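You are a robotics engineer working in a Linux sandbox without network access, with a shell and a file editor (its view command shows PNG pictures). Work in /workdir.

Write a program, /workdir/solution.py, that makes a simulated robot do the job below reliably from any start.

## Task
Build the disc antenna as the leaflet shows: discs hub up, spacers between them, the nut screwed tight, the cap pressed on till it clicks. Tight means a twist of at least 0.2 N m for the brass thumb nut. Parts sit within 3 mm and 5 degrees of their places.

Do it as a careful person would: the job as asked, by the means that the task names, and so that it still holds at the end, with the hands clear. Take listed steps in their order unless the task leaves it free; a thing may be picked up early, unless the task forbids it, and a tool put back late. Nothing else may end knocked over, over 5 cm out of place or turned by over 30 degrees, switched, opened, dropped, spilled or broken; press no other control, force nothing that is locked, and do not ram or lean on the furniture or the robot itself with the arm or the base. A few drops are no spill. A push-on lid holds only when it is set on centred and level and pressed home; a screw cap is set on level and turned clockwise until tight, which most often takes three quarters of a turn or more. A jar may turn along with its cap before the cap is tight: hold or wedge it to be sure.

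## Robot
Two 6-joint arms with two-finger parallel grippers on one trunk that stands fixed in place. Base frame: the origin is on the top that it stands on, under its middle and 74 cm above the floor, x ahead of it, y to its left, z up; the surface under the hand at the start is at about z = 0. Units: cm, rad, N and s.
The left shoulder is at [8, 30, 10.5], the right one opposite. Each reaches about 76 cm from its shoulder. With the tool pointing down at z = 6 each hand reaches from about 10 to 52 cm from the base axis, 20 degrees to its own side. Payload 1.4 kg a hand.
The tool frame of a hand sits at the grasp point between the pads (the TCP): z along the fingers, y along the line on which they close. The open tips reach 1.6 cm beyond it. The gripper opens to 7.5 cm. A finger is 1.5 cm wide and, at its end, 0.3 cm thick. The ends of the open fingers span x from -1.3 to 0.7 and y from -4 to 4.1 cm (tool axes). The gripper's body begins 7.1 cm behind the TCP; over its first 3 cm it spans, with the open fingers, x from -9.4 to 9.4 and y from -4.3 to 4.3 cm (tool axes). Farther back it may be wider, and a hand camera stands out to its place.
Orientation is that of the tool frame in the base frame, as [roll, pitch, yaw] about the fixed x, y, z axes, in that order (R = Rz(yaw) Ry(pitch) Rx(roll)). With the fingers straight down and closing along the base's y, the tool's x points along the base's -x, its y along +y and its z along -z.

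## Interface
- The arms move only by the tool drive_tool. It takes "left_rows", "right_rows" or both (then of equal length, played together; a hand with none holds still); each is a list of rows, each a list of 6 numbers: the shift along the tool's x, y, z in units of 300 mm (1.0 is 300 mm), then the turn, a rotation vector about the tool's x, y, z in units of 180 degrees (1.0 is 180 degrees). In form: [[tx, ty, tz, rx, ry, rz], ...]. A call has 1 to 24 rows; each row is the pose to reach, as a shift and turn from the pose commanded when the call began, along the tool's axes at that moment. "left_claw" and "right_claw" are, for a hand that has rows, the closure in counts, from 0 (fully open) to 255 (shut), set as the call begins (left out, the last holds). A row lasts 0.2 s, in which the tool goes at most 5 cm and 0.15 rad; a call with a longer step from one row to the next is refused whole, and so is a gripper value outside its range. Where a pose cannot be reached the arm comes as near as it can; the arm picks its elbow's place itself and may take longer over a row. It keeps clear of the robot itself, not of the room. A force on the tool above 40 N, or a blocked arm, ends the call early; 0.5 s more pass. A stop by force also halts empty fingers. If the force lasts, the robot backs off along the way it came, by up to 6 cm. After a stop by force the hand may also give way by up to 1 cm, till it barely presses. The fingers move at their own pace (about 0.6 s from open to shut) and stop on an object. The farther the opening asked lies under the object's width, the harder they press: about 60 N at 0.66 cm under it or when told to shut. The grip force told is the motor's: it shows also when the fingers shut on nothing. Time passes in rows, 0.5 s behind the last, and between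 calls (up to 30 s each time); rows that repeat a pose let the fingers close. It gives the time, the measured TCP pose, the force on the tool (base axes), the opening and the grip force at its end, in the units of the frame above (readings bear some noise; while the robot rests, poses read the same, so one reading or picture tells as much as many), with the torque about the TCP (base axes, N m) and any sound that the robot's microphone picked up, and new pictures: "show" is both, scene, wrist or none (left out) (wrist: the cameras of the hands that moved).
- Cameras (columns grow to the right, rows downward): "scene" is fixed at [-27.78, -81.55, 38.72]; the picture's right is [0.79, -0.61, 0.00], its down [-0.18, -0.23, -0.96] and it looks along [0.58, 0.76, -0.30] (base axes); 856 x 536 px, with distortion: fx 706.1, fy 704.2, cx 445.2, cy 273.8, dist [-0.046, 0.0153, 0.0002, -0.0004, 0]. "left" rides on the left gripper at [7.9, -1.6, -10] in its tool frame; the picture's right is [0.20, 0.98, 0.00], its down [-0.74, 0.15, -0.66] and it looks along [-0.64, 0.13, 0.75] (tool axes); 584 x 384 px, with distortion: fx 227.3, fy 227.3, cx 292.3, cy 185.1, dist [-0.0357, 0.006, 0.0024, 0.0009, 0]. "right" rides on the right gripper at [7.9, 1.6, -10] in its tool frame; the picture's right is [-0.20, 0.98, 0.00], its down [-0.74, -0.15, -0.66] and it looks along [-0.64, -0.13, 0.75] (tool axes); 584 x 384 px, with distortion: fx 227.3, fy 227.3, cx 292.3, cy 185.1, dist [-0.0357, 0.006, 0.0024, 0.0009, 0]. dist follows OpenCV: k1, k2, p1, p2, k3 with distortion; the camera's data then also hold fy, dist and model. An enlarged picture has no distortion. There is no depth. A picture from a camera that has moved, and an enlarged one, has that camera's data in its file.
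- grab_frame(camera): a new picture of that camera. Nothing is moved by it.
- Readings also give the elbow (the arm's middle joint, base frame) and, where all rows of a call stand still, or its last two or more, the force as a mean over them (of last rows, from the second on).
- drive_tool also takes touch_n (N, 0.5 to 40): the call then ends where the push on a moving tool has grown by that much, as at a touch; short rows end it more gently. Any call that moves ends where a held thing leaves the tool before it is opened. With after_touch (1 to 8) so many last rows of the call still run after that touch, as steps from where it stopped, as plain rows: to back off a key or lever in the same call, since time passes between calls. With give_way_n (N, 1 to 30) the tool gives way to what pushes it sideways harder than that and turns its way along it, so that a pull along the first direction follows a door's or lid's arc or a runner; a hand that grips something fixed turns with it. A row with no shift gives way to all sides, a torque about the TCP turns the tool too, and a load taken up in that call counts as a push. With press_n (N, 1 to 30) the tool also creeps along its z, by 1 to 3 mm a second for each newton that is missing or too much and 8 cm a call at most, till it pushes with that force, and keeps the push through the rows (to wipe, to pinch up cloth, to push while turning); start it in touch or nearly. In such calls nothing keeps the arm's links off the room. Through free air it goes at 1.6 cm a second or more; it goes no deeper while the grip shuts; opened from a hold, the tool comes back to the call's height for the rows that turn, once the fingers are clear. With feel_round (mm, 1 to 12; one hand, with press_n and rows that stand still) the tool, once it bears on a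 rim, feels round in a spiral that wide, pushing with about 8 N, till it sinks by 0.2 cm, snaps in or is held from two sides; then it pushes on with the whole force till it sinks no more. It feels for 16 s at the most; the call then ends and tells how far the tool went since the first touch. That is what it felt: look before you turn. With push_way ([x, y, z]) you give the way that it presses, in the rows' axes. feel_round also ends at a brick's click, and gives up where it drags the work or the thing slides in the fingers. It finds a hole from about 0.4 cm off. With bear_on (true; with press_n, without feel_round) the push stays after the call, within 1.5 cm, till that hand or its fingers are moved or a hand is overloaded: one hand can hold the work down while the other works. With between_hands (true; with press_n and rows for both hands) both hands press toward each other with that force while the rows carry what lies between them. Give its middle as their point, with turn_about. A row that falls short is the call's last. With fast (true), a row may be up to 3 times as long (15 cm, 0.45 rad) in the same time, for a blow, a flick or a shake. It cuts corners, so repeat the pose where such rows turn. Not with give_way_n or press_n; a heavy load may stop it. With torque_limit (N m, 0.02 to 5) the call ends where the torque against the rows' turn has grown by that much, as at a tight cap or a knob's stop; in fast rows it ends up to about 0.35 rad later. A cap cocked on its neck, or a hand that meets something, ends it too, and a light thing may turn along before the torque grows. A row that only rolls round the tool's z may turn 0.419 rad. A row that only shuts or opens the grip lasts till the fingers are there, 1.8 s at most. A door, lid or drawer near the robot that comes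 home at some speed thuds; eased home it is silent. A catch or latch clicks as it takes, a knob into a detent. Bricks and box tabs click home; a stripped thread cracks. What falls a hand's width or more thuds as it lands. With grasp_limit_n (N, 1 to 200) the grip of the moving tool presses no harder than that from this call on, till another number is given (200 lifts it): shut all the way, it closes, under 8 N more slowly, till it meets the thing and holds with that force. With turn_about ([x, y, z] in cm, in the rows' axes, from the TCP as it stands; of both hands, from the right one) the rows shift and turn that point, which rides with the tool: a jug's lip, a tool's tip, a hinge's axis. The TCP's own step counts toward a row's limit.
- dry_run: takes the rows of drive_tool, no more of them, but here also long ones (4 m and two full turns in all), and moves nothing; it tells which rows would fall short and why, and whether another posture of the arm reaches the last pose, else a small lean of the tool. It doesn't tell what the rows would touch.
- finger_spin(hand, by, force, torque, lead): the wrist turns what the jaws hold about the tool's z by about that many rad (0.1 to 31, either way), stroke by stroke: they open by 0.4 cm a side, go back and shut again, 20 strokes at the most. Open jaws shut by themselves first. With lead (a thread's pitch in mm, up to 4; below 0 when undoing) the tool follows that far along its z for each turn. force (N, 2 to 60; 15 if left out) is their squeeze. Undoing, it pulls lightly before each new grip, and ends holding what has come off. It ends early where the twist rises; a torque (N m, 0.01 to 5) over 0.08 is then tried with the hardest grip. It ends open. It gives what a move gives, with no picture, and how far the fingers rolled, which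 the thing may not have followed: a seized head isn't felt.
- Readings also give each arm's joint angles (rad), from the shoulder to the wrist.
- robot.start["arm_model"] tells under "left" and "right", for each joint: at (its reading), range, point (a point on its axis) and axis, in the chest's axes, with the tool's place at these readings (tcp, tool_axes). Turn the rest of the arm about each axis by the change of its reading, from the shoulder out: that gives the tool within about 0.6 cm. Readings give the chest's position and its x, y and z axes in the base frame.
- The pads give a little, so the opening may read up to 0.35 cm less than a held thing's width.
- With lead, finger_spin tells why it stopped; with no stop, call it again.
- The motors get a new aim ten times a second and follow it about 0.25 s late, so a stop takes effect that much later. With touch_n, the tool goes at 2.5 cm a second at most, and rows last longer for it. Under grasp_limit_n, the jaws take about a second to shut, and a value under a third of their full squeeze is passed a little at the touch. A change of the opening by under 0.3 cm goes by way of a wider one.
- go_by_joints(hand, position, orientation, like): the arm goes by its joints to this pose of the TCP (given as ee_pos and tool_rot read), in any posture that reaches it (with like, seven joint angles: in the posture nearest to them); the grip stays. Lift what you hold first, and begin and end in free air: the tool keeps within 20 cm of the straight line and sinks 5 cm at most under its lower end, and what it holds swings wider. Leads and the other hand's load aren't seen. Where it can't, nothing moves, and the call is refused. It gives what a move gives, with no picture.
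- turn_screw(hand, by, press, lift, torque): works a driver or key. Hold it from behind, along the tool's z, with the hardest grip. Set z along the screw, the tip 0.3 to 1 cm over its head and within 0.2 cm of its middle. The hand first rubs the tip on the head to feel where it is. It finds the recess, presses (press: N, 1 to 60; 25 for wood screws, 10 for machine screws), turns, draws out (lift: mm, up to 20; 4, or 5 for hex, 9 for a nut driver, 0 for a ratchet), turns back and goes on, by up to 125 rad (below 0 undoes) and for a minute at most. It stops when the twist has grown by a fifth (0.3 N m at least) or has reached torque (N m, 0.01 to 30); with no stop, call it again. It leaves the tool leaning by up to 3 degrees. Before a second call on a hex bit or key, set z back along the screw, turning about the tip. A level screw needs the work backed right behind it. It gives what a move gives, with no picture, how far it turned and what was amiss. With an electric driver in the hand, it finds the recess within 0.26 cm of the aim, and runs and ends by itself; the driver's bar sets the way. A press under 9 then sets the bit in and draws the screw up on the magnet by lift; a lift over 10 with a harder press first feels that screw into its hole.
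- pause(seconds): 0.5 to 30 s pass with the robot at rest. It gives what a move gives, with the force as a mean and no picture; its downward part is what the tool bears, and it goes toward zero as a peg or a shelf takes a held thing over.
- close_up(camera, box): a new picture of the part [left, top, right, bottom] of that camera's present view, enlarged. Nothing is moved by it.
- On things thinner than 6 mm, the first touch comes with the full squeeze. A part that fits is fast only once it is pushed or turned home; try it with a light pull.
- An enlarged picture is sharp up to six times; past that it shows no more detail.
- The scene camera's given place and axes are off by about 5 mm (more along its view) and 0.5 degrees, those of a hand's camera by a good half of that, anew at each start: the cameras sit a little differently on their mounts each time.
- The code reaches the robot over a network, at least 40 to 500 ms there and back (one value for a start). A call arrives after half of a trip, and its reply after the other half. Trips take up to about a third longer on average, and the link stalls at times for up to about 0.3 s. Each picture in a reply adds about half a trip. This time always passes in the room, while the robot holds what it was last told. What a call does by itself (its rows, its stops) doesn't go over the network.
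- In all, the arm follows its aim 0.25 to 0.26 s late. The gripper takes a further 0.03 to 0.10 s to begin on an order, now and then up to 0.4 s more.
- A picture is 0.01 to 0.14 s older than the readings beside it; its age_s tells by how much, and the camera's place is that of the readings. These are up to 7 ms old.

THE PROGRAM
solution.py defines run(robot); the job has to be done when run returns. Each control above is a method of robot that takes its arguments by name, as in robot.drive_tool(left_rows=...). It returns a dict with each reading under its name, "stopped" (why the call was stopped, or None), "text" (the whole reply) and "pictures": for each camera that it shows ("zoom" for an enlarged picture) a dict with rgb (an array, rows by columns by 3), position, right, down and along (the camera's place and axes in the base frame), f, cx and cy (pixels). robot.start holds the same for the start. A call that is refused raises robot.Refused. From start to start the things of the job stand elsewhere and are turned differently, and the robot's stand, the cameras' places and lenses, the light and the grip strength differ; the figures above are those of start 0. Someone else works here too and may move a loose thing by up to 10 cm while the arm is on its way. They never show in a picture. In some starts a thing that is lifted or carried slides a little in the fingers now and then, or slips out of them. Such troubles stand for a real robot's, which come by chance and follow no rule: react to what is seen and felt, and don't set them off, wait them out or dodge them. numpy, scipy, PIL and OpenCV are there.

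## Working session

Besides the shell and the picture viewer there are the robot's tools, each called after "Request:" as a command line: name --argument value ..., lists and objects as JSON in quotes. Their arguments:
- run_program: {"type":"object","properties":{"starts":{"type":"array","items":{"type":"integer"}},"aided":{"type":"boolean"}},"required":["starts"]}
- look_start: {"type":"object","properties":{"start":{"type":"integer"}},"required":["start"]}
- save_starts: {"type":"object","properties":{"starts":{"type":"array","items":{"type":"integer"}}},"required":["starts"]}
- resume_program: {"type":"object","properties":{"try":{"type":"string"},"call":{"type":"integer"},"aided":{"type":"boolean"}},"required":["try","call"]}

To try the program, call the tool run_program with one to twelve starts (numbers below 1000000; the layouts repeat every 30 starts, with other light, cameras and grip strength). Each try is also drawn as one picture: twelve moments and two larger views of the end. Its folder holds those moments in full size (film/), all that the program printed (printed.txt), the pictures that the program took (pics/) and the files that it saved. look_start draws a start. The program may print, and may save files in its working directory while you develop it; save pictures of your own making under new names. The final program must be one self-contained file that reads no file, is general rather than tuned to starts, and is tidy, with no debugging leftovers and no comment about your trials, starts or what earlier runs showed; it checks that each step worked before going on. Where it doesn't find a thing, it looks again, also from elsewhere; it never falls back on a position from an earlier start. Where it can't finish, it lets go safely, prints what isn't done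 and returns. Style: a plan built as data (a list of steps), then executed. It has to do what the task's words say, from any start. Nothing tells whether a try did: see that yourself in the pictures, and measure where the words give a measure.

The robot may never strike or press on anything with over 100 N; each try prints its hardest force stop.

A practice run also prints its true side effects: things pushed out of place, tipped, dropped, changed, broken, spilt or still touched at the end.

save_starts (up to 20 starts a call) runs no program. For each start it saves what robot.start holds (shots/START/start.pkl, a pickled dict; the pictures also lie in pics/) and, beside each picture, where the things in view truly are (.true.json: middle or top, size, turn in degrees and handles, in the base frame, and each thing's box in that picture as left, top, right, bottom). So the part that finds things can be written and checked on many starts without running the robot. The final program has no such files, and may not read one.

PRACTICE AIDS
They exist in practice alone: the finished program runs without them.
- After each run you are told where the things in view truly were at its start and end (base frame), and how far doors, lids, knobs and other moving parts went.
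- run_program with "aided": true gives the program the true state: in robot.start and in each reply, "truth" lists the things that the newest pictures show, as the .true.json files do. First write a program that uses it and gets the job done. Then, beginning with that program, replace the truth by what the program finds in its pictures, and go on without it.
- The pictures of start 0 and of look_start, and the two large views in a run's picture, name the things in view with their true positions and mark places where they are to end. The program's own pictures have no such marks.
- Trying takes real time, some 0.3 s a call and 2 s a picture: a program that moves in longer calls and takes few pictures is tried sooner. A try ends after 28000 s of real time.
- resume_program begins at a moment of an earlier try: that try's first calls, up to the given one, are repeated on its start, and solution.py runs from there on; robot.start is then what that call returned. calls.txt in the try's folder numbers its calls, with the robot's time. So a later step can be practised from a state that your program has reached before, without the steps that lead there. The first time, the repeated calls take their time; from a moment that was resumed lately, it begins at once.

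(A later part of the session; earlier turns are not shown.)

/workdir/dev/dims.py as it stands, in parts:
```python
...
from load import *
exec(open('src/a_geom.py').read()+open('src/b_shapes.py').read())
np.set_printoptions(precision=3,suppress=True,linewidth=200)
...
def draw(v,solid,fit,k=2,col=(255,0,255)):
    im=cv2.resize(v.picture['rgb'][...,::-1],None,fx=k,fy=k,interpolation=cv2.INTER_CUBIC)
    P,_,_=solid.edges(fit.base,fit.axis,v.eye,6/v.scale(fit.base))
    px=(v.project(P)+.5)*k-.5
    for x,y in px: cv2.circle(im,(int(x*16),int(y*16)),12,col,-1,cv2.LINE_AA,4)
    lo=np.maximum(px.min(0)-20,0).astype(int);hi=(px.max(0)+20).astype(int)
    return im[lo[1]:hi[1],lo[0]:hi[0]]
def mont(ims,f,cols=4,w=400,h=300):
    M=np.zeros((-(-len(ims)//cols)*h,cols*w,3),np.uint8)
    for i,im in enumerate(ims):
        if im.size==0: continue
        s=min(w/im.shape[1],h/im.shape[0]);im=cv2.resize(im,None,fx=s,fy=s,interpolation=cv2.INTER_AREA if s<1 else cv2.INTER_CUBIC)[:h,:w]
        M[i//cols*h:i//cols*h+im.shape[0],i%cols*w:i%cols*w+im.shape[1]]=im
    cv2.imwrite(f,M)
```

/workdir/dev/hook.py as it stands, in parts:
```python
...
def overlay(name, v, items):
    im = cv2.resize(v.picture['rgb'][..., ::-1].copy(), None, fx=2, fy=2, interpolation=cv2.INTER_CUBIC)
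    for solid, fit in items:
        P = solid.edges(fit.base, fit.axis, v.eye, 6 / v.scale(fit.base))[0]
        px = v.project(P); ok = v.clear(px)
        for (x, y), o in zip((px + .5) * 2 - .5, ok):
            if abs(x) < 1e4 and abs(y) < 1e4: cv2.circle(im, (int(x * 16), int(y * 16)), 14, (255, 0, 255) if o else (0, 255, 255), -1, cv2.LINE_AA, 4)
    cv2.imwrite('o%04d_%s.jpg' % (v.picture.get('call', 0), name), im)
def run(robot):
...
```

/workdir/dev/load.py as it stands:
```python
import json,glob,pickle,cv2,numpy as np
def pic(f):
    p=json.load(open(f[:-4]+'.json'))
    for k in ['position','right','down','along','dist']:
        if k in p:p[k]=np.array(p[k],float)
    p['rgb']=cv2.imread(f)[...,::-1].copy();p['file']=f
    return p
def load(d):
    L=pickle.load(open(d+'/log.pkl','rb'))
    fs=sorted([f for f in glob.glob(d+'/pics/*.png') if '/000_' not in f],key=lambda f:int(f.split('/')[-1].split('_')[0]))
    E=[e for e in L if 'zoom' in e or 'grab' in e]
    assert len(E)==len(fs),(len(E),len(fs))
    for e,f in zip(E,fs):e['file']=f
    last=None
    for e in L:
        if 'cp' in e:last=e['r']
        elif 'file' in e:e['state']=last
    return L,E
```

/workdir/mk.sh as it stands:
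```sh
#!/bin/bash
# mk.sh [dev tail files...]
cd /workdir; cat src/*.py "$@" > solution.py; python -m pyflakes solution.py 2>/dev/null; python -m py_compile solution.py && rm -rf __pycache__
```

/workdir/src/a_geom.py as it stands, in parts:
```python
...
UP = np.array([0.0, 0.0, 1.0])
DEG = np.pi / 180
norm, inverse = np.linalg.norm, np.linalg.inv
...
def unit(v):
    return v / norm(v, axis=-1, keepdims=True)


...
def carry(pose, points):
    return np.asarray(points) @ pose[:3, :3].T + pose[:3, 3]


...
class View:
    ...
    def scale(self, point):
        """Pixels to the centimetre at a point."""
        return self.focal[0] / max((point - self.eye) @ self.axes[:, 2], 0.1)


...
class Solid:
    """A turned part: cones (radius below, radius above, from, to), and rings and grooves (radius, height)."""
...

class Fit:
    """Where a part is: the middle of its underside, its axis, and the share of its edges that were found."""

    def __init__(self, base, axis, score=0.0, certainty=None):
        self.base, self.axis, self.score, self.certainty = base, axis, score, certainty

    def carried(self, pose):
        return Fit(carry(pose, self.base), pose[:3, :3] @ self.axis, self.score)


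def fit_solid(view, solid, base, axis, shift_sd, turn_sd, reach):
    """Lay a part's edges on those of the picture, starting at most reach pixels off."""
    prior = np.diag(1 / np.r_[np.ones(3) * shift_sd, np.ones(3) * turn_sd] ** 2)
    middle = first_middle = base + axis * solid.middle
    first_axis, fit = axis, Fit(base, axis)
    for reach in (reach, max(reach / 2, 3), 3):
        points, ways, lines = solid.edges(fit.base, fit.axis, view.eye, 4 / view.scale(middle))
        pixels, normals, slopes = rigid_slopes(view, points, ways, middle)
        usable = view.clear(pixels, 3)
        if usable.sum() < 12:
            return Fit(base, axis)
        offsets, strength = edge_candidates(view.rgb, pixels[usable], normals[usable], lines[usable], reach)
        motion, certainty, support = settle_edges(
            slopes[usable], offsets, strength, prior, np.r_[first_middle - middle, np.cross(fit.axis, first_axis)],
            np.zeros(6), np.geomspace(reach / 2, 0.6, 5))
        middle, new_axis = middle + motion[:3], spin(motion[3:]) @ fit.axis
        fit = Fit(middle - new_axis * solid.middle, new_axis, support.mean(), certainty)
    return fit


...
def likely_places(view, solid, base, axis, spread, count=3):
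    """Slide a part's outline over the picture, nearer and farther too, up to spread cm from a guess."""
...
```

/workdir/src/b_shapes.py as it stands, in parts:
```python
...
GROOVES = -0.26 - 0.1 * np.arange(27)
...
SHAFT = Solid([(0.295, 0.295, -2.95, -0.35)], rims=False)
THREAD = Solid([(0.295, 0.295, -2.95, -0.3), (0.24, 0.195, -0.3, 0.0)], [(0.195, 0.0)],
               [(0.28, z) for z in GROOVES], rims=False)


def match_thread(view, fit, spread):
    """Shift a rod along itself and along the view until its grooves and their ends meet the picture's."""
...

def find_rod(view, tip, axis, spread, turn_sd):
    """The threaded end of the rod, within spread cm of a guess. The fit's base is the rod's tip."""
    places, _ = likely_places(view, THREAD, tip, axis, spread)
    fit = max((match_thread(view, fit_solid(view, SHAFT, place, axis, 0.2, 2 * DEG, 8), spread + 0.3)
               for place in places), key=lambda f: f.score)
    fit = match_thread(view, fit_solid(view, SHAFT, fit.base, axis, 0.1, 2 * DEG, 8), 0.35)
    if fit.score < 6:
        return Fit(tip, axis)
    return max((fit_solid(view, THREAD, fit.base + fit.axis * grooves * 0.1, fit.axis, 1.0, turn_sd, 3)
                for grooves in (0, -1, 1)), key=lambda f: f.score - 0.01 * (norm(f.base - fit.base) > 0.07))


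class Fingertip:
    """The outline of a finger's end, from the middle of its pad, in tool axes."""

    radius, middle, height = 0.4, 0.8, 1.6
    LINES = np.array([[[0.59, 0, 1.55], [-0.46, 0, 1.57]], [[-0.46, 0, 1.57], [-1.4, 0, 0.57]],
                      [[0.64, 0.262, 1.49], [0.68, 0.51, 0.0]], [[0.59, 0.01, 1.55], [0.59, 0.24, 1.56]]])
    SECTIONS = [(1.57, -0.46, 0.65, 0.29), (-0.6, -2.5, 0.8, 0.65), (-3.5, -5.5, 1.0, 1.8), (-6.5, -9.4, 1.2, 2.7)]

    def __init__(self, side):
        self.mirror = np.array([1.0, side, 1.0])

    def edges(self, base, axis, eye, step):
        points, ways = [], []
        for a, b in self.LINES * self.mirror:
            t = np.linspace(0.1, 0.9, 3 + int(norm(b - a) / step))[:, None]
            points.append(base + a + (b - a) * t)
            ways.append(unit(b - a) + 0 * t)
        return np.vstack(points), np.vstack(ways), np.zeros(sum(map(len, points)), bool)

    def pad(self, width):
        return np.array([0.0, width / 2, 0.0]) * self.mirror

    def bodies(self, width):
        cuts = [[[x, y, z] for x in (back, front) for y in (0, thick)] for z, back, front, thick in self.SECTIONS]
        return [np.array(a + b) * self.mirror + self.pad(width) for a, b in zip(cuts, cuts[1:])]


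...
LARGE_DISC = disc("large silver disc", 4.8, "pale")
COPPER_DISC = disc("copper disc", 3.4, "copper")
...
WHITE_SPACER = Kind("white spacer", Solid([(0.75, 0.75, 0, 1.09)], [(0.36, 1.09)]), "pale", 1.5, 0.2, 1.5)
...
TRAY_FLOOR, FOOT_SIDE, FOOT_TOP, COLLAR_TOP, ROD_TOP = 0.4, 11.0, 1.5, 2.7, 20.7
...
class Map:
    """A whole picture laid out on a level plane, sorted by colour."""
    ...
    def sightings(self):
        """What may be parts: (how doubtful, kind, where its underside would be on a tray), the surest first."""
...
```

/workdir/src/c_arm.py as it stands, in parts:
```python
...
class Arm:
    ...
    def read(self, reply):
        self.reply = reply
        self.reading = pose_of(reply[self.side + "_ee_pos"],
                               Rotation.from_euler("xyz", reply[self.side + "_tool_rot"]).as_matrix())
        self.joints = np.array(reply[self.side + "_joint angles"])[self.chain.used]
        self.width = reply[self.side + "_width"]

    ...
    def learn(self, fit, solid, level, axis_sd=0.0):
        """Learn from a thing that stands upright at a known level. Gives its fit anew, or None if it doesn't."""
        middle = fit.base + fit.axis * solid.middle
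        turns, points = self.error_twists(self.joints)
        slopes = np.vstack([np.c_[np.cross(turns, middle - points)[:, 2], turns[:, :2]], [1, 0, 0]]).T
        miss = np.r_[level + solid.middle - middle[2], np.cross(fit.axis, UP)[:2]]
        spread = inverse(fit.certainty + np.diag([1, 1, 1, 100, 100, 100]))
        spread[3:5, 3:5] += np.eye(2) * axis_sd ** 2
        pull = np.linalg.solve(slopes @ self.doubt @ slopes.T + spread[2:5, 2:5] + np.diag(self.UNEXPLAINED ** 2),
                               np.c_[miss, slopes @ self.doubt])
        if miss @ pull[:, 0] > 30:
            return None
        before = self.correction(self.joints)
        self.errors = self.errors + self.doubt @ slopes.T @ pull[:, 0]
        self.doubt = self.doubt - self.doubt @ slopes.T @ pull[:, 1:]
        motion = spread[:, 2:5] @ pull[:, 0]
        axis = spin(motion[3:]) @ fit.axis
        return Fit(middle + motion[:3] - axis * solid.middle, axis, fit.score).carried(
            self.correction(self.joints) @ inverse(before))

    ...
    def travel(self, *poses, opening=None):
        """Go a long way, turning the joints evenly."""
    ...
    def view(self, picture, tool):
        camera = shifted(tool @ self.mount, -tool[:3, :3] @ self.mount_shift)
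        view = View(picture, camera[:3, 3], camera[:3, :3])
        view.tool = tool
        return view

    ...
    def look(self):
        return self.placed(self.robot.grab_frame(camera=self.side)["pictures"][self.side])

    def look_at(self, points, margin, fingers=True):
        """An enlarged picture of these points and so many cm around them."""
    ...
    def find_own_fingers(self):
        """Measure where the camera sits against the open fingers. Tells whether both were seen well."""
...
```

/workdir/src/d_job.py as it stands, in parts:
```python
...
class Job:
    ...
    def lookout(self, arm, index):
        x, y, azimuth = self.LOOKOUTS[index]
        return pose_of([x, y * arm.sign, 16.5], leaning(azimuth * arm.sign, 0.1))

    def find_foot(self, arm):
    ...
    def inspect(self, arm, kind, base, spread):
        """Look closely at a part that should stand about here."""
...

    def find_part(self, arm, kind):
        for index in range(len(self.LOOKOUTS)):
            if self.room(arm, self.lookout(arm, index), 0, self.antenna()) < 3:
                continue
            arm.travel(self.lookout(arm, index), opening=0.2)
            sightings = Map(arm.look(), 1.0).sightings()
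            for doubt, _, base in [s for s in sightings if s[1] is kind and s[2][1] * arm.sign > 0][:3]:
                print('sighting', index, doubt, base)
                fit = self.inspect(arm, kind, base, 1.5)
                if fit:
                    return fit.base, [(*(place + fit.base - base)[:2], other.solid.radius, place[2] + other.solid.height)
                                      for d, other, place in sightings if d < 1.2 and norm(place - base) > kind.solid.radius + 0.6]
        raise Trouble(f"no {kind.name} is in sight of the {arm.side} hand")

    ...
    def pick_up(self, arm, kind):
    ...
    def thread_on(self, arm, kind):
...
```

View /tmp/a.png

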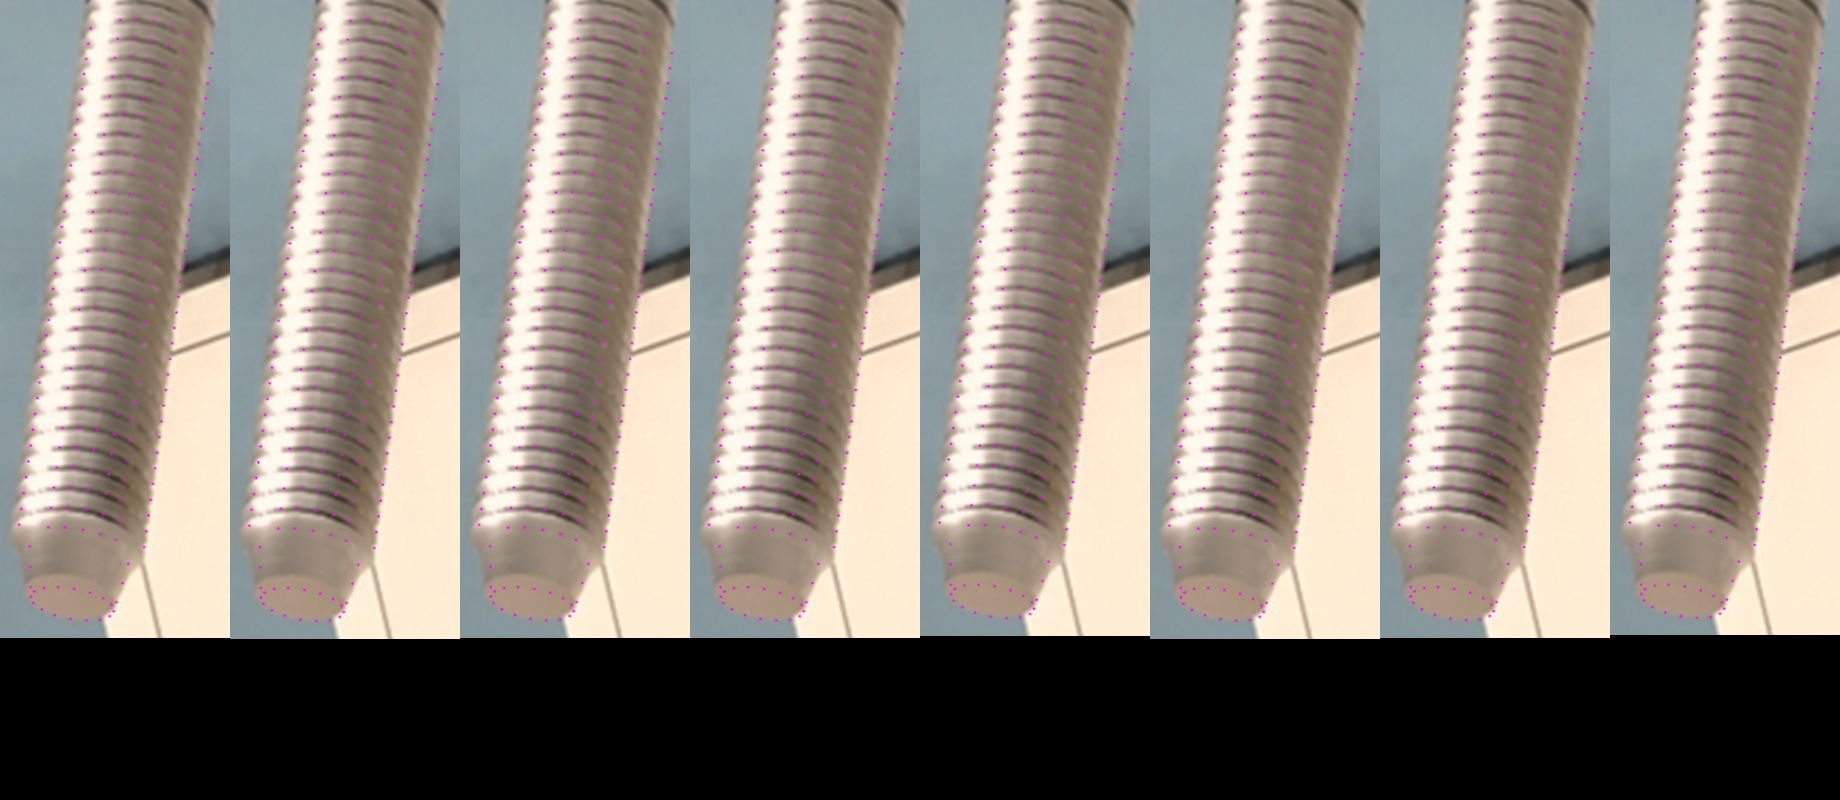

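```bash
cd /workdir && python - <<'E'
s=open('src/a_geom.py').read()
s=s.replace('''def fit_solid(view, solid, base, axis, shift_sd, turn_sd, reach):
    """Lay a part's edges on those of the picture, starting at most reach pixels off."""
    prior = np.diag(1 / np.r_[np.ones(3) * shift_sd, np.ones(3) * turn_sd] ** 2)
''','''def nodding(view, base, axis):
    """The motion in which a part tips toward the camera."""
    return np.r_[0, 0, 0, unit(np.cross(axis, view.eye - base))]


def fit_solid(view, solid, base, axis, shift_sd, turn_sd, reach, nod_sd=np.inf):
    """Lay a part's edges on those of the picture, starting at most reach pixels off."""
    nod = nodding(view, base, axis) / nod_sd
    prior = np.diag(1 / np.r_[np.ones(3) * shift_sd, np.ones(3) * turn_sd] ** 2) + np.outer(nod, nod)
''')
open('src/a_geom.py','w').write(s)
s=open('src/b_shapes.py').read()
s=s.replace('''THREAD = Solid([(0.295, 0.295, -2.95, -0.3), (0.24, 0.195, -0.3, 0.0)], [(0.195, 0.0)],
               [(0.28, z) for z in GROOVES], rims=False)
''','''THREAD = Solid(SHAFT.cones, grooves=[(0.28, z) for z in GROOVES[1:-1]], rims=False)
ROD_END = Solid([(0.295, 0.295, -2.95, -0.3), (0.24, 0.195, -0.3, 0.0)], [(0.195, 0.0)], THREAD.grooves, rims=False)
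''')
a=s.index("def find_rod"); b=s.index("class Fingertip")
s=s[:a]+'''def find_rod(view, tip, axis, spread, nod_sd=0.02 * DEG):
    """The threaded end of the rod, within spread cm of a guess. The fit's base is the rod's tip.

    A picture tells little of how the rod tips toward the camera, so that is left as guessed.
    """
    def sides(place, shift_sd):
        return fit_solid(view, SHAFT, place, axis, shift_sd, 3 * DEG, 8, 0.02 * DEG)

    places, _ = likely_places(view, ROD_END, tip, axis, spread)
    fit = max((match_thread(view, sides(place, 0.2), spread + 0.3) for place in places), key=lambda f: f.score)
    fit = match_thread(view, sides(fit.base, 0.1), 0.35)
    if fit.score < 6:
        return Fit(tip, axis)
    fit = fit_solid(view, THREAD, fit.base, fit.axis, 1.0, 3 * DEG, 3, nod_sd)
    if fit.score:
        nod, doubt = nodding(view, tip, axis), inverse(fit.certainty + LOOSE)
        slack = doubt @ nod / (nod @ doubt @ nod) * 5 * DEG
        fit.certainty = inverse(doubt + np.outer(slack, slack))
    return fit


'''+s[b:]
open('src/b_shapes.py','w').write(s)
s=open('src/a_geom.py').read()
s=s.replace('''class Fit:
''','''LOOSE = np.diag([1.0, 1, 1, 100, 100, 100])


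class Fit:
''')
open('src/a_geom.py','w').write(s)
s=open('src/c_arm.py').read()
s=s.replace("np.diag([1, 1, 1, 100, 100, 100])","LOOSE")
open('src/c_arm.py','w').write(s)
E
cat > /tmp/t.py <<'E'
import sys; sys.path[:0]=['dev']
from dims import *
V=[(view(pic('runs/015_start9/pics/009_zoom.png')),np.array([28.69,4.69,20.7]))]
for s in [9,16,2]:
    L,E=load(f'runs/009_start{s}');tip=np.r_[L[0]['truth'][0]['centre'][:2],20.7]
    V+=[(view(pic(e['file'])),tip) for e in E if e.get('what')=='rod']
ims=[]
for v,tip in V:
    f=find_rod(v,tip,UP,3.0); g=find_rod(v,tip,UP,3.0,10*DEG); n=nodding(v,tip,UP)[3:]
    print('%.0f px/cm'%v.scale(tip),f.base-tip,np.cross(UP,f.axis)/DEG,round(f.score,2),' free:',g.base-f.base,'nod %.2f'%(np.cross(UP,g.axis)@n/DEG),round(g.score,2))
    ims.append(draw(v,ROD_END,f,3))
mont(ims,'/tmp/a.png',13,140,480)
E
python /tmp/t.py
```

```text
82 px/cm [ 0.41   0.873 -0.197] [-1.723  1.794  0.   ] 0.76  free: [ 0.766 -0.782 -0.647] nod -5.94 0.87
96 px/cm [ 0.333 -0.18  -0.228] [-2.155  1.684  0.   ] 0.75  free: [ 0.125 -0.1   -0.108] nod -1.03 0.8
99 px/cm [ 0.401 -0.204 -0.241] [-2.246  1.851  0.   ] 0.76  free: [ 0.808 -0.655 -0.732] nod -6.07 0.73
96 px/cm [ 0.342 -0.156 -0.175] [-2.178  1.806  0.   ] 0.79  free: [ 0.844 -0.691 -0.736] nod -6.35 0.76
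97 px/cm [ 0.264 -0.276 -0.238] [-2.136  1.742  0.   ] 0.78  free: [ 0.239 -0.193 -0.215] nod -1.47 0.81
101 px/cm [-0.148  0.858  0.538] [-0.352 -0.517  0.   ] 0.47  free: [ 0.176  0.279 -0.21 ] nod -1.85 0.46
103 px/cm [-0.11   0.893  0.459] [-0.24  -0.378  0.   ] 0.46  free: [ 0.292  0.451 -0.346] nod -3.53 0.48
103 px/cm [-0.287  0.94   0.414] [ 2.903  4.345 -0.   ] 0.87  free: [-0.084 -0.129  0.099] nod 0.56 0.89
103 px/cm [-0.1    0.813  0.513] [-0.386 -0.559  0.   ] 0.46  free: [ 0.393  0.567 -0.435] nod -3.81 0.48
99 px/cm [-0.114 -0.186  0.12 ] [-0.497  0.231  0.   ] 0.92  free: [ 0.123 -0.057 -0.091] nod -0.90 0.94
100 px/cm [ 0.02  -0.023  0.123] [-0.529  0.243  0.   ] 0.9  free: [ 0.12  -0.055 -0.09 ] nod -0.87 0.92
96 px/cm [ 0.017 -0.018  0.174] [-0.577  0.282  0.   ] 0.91  free: [ 0.117 -0.057 -0.083] nod -0.86 0.92
98 px/cm [-0.103 -0.244  0.103] [-0.506  0.243  0.   ] 0.9  free: [ 0.114 -0.054 -0.084] nod -0.83 0.91
101 px/cm [0.294 1.339 0.905] [-0.019 -0.017  0.   ] 0.95  free: [-0.092 -0.081  0.056] nod 0.88 0.96
102 px/cm [0.557 1.181 0.919] [ 0.022  0.019 -0.   ] 0.95  free: [-0.107 -0.093  0.065] nod 1.04 0.96
102 px/cm [0.431 1.393 0.938] [ 0.093  0.078 -0.   ] 0.97  free: [-0.092 -0.078  0.055] nod 0.89 0.98
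98 px/cm [0.545 1.226 1.054] [ 0.106  0.09  -0.   ] 0.95  free: [-0.054 -0.046  0.029] nod 0.55 0.96
97 px/cm [-0.012  0.656  0.125] [-0.527  0.949  0.   ] 0.85  free: [ 0.106 -0.19  -0.151] nod -1.36 0.92
98 px/cm [0.084 0.499 0.109] [-0.535  1.05   0.   ] 0.85  free: [ 0.109 -0.215 -0.167] nod -1.54 0.93
94 px/cm [-0.075  0.465  0.093] [-0.512  1.005  0.   ] 0.89  free: [ 0.098 -0.191 -0.139] nod -1.37 0.93
97 px/cm [-0.107  0.424  0.129] [-0.516  0.977  0.   ] 0.86  free: [ 0.114 -0.22  -0.171] nod -1.51 0.92
95 px/cm [0.58  0.871 0.077] [ 0.517  0.47  -0.   ] 0.94  free: [-0.121 -0.11   0.097] nod 1.02 0.95
99 px/cm [0.54  0.895 0.051] [ 0.565  0.539 -0.   ] 0.91  free: [-0.128 -0.122  0.109] nod 1.10 0.95
97 px/cm [0.444 0.897 0.037] [ 0.534  0.476 -0.   ] 0.91  free: [-0.132 -0.118  0.109] nod 1.09 0.94
97 px/cm [0.45  0.857 0.064] [ 0.56   0.508 -0.   ] 0.93  free: [-0.105 -0.096  0.087] nod 0.89 0.95
```

View /tmp/a.png

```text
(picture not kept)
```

```bash
cd /workdir && grep -n "def find_rod" -A 24 src/b_shapes.py && grep -n "LOOSE" src/*.py && sed -n '/def see_rod/,$p' src/d_job.py
```

```text
40:def find_rod(view, tip, axis, spread, nod_sd=0.02 * DEG):
41-    """The threaded end of the rod, within spread cm of a guess. The fit's base is the rod's tip.
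42-
43-    A picture tells little of how the rod tips toward the camera, so that is left as guessed.
44-    """
45-    def sides(place, shift_sd):
46-        return fit_solid(view, SHAFT, place, axis, shift_sd, 3 * DEG, 8, 0.02 * DEG)
47-
48-    places, _ = likely_places(view, ROD_END, tip, axis, spread)
49-    fit = max((match_thread(view, sides(place, 0.2), spread + 0.3) for place in places), key=lambda f: f.score)
50-    fit = match_thread(view, sides(fit.base, 0.1), 0.35)
51-    if fit.score < 6:
52-        return Fit(tip, axis)
53-    fit = fit_solid(view, THREAD, fit.base, fit.axis, 1.0, 3 * DEG, 3, nod_sd)
54-    if fit.score:
55-        nod, doubt = nodding(view, tip, axis), inverse(fit.certainty + LOOSE)
56-        slack = doubt @ nod / (nod @ doubt @ nod) * 5 * DEG
57-        fit.certainty = inverse(doubt + np.outer(slack, slack))
58-    return fit
59-
60-
61-class Fingertip:
62-    """The outline of a finger's end, from the middle of its pad, in tool axes."""
63-
64-    radius, middle, height = 0.4, 0.8, 1.6
src/a_geom.py:244:LOOSE = np.diag([1.0, 1, 1, 100, 100, 100])
src/b_shapes.py:55:        nod, doubt = nodding(view, tip, axis), inverse(fit.certainty + LOOSE)
src/c_arm.py:96:        spread = inverse(fit.certainty + LOOSE)
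    def see_rod(self, arm, kind, rod, spread):
        view = arm.look_at([rod.base, rod.base - 3 * rod.axis], 0.3)
        if arm.held:
            held = arm.held.carried(view.tool)
            view.block(kind.solid.bodies(held.base, held.axis), 6)
        if self.stack:
            top = self.stack[-1]
            view.block(top.solid.bodies(rod.base - rod.axis * (ROD_TOP - self.seat() + top.seated), rod.axis)[-1:], 0)
        fit = find_rod(view, rod.base, rod.axis, spread, 3 * DEG)
        overlay('rod', view, [(THREAD, fit)])
        print('rod score %.2f' % fit.score, fit.base, fit.base - rod.base, np.cross(UP, fit.axis) / DEG)
        if fit.score < 0.6:
            return None
        fit = arm.learn(fit, THREAD, ROD_TOP)
        if fit: print('   ->', fit.base, np.cross(UP, fit.axis) / DEG, arm.errors[:11] / DEG, arm.errors[11])
        return fit

    def on_rod(self, arm, rod, azimuth):
        """The pose in which the held part's underside is on the rod's tip, and in line with it."""
        axes = leaning(azimuth, np.arctan2(-arm.held.axis[0], -arm.held.axis[2]))
        axes = swing(axes @ arm.held.axis, rod.axis) @ axes
        return pose_of(rod.base - axes @ arm.held.base, axes)

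    def aside(self, arm, pose, distance):
        """A pose swung about the arm's base, toward the arm's own side."""
        return turn_about(arm.root, spin(UP * arm.sign * distance / norm((self.rod - arm.root)[:2]))) @ pose

    def rise(self, arm):
        """A pose over the hand's own tray from which it can swing in over the rod."""
        here = arm.pose[:3, 3]
        bearing = self.bearing(arm, here)
        out = np.clip(norm((here - arm.root)[:2]), 25, 38)
        return pose_of(arm.root + heading(bearing) * out + UP * 24.5, leaning(bearing, 35 * DEG))

    def meet_rod(self, arm):
        azimuth = self.bearing(arm, self.rod)
        pose = pose_of(self.rod + UP * 3.2 - heading(azimuth) * 3, leaning(azimuth, self.lean_at_rod(arm)))
        arm.travel(self.aside(arm, pose, 4), opening=0.2)
        rod = self.see_rod(arm, None, Fit(self.rod, UP), 3.0)
        if not rod:
            raise Trouble("the rod is not in sight")
        self.rod = rod.base * [1, 1, 0] + UP * ROD_TOP

    def start_on_rod(self, arm, kind):
        azimuth = self.bearing(arm, self.rod)
        rod = Fit(self.rod, UP)
        arm.travel(self.rise(arm), self.aside(arm, shifted(self.on_rod(arm, rod, azimuth), UP * 1.6), kind.solid.radius + 1.7))
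        self.check_held(arm, kind, 0.4)
        rod = self.see_rod(arm, kind, rod, 1.5)
        if not rod:
            raise Trouble("the rod is not in sight")
        self.rod = rod.base * [1, 1, 0] + UP * ROD_TOP
        self.descend(arm, self.on_rod(arm, rod, azimuth), [1.8, 1.3])
        if kind.solid.radius < 3:
            rod = self.see_rod(arm, kind, rod, 0.5) or rod
        self.descend(arm, self.on_rod(arm, rod, azimuth), [0.9, 0.55, 0.25])
        self.check_held(arm, kind, 0.3)
        if kind.solid.radius < 2:
            rod = self.see_rod(arm, kind, rod, 0.3) or rod
        print('offset', gap_between(self.on_rod(arm, rod, azimuth), arm.pose) * [1, 1, 1, 57, 57, 57])
        return rod, azimuth

    def thread_on(self, arm, kind):
        rod, azimuth = self.start_on_rod(arm, kind)
        goal = self.on_rod(arm, rod, azimuth)
        self.descend(arm, goal, [-0.1, -0.5, -1.0], make_up=0.3, touch_n=20)
        lowest = max(self.seat() - ROD_TOP + 0.15, -6.5)
        self.descend(arm, goal, np.linspace(-1.0, lowest, int(-lowest / 1.2) + 2)[1:], make_up=0.3, touch_n=20)
        self.check_held(arm, kind, 0.3)
        self.see_rod(arm, kind, rod, 0.3)
        arm.grip(kind.width + 1.0)
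        arm.held = None
        self.stack.append(kind)
        away = shifted(arm.pose, UP * 1.0 - heading(azimuth) * 1.0)
        arm.move(away, shifted(away, UP * 2 - heading(azimuth) * 6))
        arm.look()
        arm.travel(shifted(goal, UP * 2 - heading(azimuth) * 8), self.lookout(arm, 0), opening=0.2)
```

```bash
cd /workdir && python - <<'E'
s=open('src/d_job.py').read()
s=s.replace("view = arm.look_at([rod.base, rod.base - 3 * rod.axis], 0.3)","view = arm.look_at([rod.base, rod.base - 3 * rod.axis], 0.2 + 0.7 * spread)")
s=s.replace("find_rod(view, rod.base, rod.axis, spread, 3 * DEG)\n        overlay('rod', view, [(THREAD, fit)])","find_rod(view, rod.base, rod.axis, spread)\n        overlay('rod', view, [(ROD_END, fit)])")
a=s.index("    def meet_rod"); b=s.index("    def start_on_rod")
s=s[:a]+s[b:]
s=s.replace('''    def find_part(''','''    def calibrate(self, arm):
        print(arm.find_own_fingers(), arm.mount_shift)
        arm.travel(self.lookout(arm, 0), opening=0.2)
        before = arm.pose
        for doubt, kind, base in sorted(Map(arm.look(), 1.0).sightings()[:6], key=lambda s: s[1].axis_sd)[:3]:
            self.inspect(arm, kind, carry(arm.pose @ inverse(before), base) * [1, 1, 0] + UP * TRAY_FLOOR, 1.5)

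    def find_part(''')
open('src/d_job.py','w').write(s)
s=open('dev/hook.py').read()
s=s.replace("    cv2.imwrite('o%04d","""    pickle.dump(dict(picture=v.picture, eye=v.eye, axes=v.axes, blocked=v.blocked > 0, tool=v.tool, fits=[(f.base, f.axis, f.score) for _, f in items]), open('o%04d_%s.pkl' % (v.picture.get('call', 0), name), 'wb'))
    cv2.imwrite('o%04d""")
open('dev/hook.py','w').write(s)
E
cat > dev/e8.py <<'E'
def main(robot):
    J = Job(robot); L, R = J.arms['left'], J.arms['right']
    for a in (L, R): J.calibrate(a)
    J.find_foot(L)
    for a, k in [(L, LARGE_DISC), (R, WHITE_SPACER), (L, COPPER_DISC)]:
        print('=====', k.name)
        J.pick_up(a, k); J.thread_on(a, k)
E
./mk.sh dev/hook.py dev/e8.py
```

```text
(no output)
```

Request:
run_program --starts '[9]' --aided true

```text
start 9: the program ran to its end; ended at 158 s after 143 calls; force stops 0; side effects: none; picture: runs/016_start9/film.png
truly, at the start (base frame, cm): antenna foot middle [28.7, 5.8, 10.4], turned 148.0 degrees; large silver disc middle [35.0, 35.4, 1.0], turned -83.0 degrees; short white spacer middle [24.7, -17.1, 1.0], turned -180.0 degrees; copper disc middle [37.4, 25.0, 1.0], turned -83.0 degrees; short white spacer middle [24.1, -25.8, 1.0], turned -91.0 degrees; gold disc middle [23.3, 35.2, 1.0], turned -83.0 degrees; long black spacer middle [24.0, -32.8, 1.4], turned -91.0 degrees; small silver disc middle [23.8, 23.0, 1.0], turned -83.0 degrees; long black spacer middle [30.8, -18.9, 1.4], turned -91.0 degrees; small silver disc middle [26.2, 29.0, 1.0], turned -173.0 degrees; long black spacer middle [30.7, -25.9, 1.4], turned -91.0 degrees; small silver disc middle [38.0, -19.1, 1.0], turned 148.0 degrees; brass thumb nut middle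 [38.7, -27.2, 1.1], turned -91.0 degrees; red tip cap middle [38.6, -33.4, 1.2], turned -91.0 degrees; spacer tray middle [31.9, -25.9, 0.6], turned -91.0 degrees; disc tray middle [30.2, 30.0, 0.6], turned -83.0 degrees
truly, at the end (base frame, cm): antenna foot middle [28.7, 5.8, 10.4], turned 148.0 degrees; large silver disc middle [28.7, 5.8, 3.2], turned -141.0 degrees; copper disc middle [28.7, 5.9, 5.5], turned -121.0 degrees; short white spacer middle [24.1, -25.8, 1.0], turned -91.0 degrees; gold disc middle [23.3, 35.2, 1.0], turned -83.0 degrees; long black spacer middle [24.0, -32.8, 1.4], turned -91.0 degrees; small silver disc middle [23.8, 23.0, 1.0], turned -83.0 degrees; long black spacer middle [30.8, -18.9, 1.4], turned -91.0 degrees; small silver disc middle [26.2, 29.0, 1.0], turned -173.0 degrees; long black spacer middle [30.7, -25.9, 1.4], turned -91.0 degrees; small silver disc middle [38.0, -19.1, 1.0], turned 148.0 degrees; brass thumb nut middle [38.7, -27.2, 1.1], turned -91.0 degrees; red tip cap middle [38.6, -33.4, 1.2], turned -91.0 degrees; disc tray middle [30.2, 30.0, 0.6], turned -83.0 degrees; spacer tray middle [31.9, -25.9, 0.6], turned -91.0 degrees; blue test plug middle [20.9, 45.5, 0.6], turned 90.0 degrees
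-0.05  0.41  0.63] [0.8, -0.2, 2.0]
  down 1.5899999999999999 [ 0.    0.01  0.06 -0.13  0.13  0.6 ] [0.5, -1.3, 4.0]
inspect copper disc score 0.74 [0.04 0.13 0.01] [-0.04  0.13  0.  ]
   -> [37.69 25.48  0.41] [-0.03  0.08  0.  ] [ 0.   -0.03 -0.36 -0.21  1.07 -1.58  0.34  0.31 -0.01  0.03 -0.52] 0.02895060955842449
  down 0.9 [-0.01  0.21 -0.01 -0.06 -0.16  0.24] [0.2, -0.9, 3.6]
  down 0.4 [ 0.   -0.01 -0.    0.09  0.22 -0.09] [-1.0, 1.0, 2.1]
  down 0 [ 0.09 -0.11  0.    0.08  0.1  -0.32] [0.0, 1.5, 3.8]
held score 0.76 [ 0.74 -0.09  1.81] [ 0.03 -0.19 -0.02] [ 0.04  0.18 -0.02] 2.85
held score 0.75 [0.81 0.01 1.78] [ 0.07  0.1  -0.03] [-0.03  0.46  0.02] 1.43
gripped 1.43 54.0 [ 0.17 -0.09  0.    0.01 -0.4  -0.33]
held score 0.77 [0.81 0.01 1.78] [ 0. -0. -0.] [ 0.02  0.15 -0.01] 1.43
held score 0.80 [0.81 0.01 1.78] [-0.  0.  0.] [-0.06  0.02  0.04] 1.43
rod score 0.73 [29.1   6.24 20.83] [0.26 1.2  0.13] [-0.38  0.45  0.  ]
   -> [29.03  6.23 20.77] [-0.12  0.28  0.  ] [ 0.    0.06 -0.32 -0.19  1.03 -1.74  0.39  0.31 -0.04  0.05 -0.72] 0.011786144092467251
  down 1.8 [ 0.24 -0.08 -0.13 -0.1   0.16  0.93] [3.0, -1.5, 0.3]
  down 1.3 [-0.15  0.21 -0.14  0.72  0.64  0.41] [3.9, -2.4, 2.8]
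  down 0.9 [-0.04  0.23 -0.02  0.46  0.51  0.06] [3.7, -4.5, 4.2]
  down 0.55 [-0.12  0.08  0.05  0.01 -0.15 -0.25] [4.2, -3.5, 4.4]
  down 0.25 [ 0.04  0.05  0.13 -0.07 -0.23 -0.03] [2.6, -2.6, 3.0]
held score 0.78 [0.81 0.01 1.78] [-0.  0.  0.] [-0.02 -0.01  0.01] 1.42
offset [ 0.04  0.05  0.38 -0.07 -0.26 -0.03]
  down -0.1 [-0.    0.01  0.06  0.05  0.12 -0.2 ] [3.0, -3.1, 4.6]
  down -0.5 [-0.06 -0.11  0.02  0.1   0.31 -0.31] [3.2, -2.5, 3.0]
  down -1.0 [-0.05 -0.09 -0.02  0.02  0.23 -0.32] [4.1, -3.4, 3.4]
  down -1.9166666666666665 [-0.03 -0.09 -0.04 -0.05  0.15 -0.32] [4.2, -4.2, 2.9]
  down -2.833333333333333 [ 0.   -0.09  0.04 -0.05  0.15 -0.26] [4.2, -4.1, 3.6]
  down -3.75 [ 0.02 -0.02  0.1  -0.05  0.16 -0.15] [3.4, -4.1, 3.6]
  down -4.666666666666666 [ 0.03  0.01 -0.02 -0.13  0.08 -0.15] [4.0, -5.0, 2.0]
  down -5.583333333333333 [ 0.04  0.02  0.03 -0.13  0.08 -0.15] [4.0, -4.1, 3.1]
  down -6.5 [-0.01 -0.04 -0.    0.03  0.24 -0.15] [3.6, -3.4, 3.0]
held score 0.76 [0.81 0.02 1.78] [ 0.  0. -0.] [-0.05  0.01  0.03] 1.42
rod score 0.69 [29.07  6.15 20.83] [ 0.04 -0.07  0.06] [-0.13  0.28  0.  ]
   -> [28.99  6.14 20.77] [-0.08  0.08  0.  ] [ 0.    0.09 -0.26 -0.2   0.96 -1.74  0.42  0.35 -0.04  0.12 -0.85] 0.02371336668433646
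   #140 None ['heard: thud']
```

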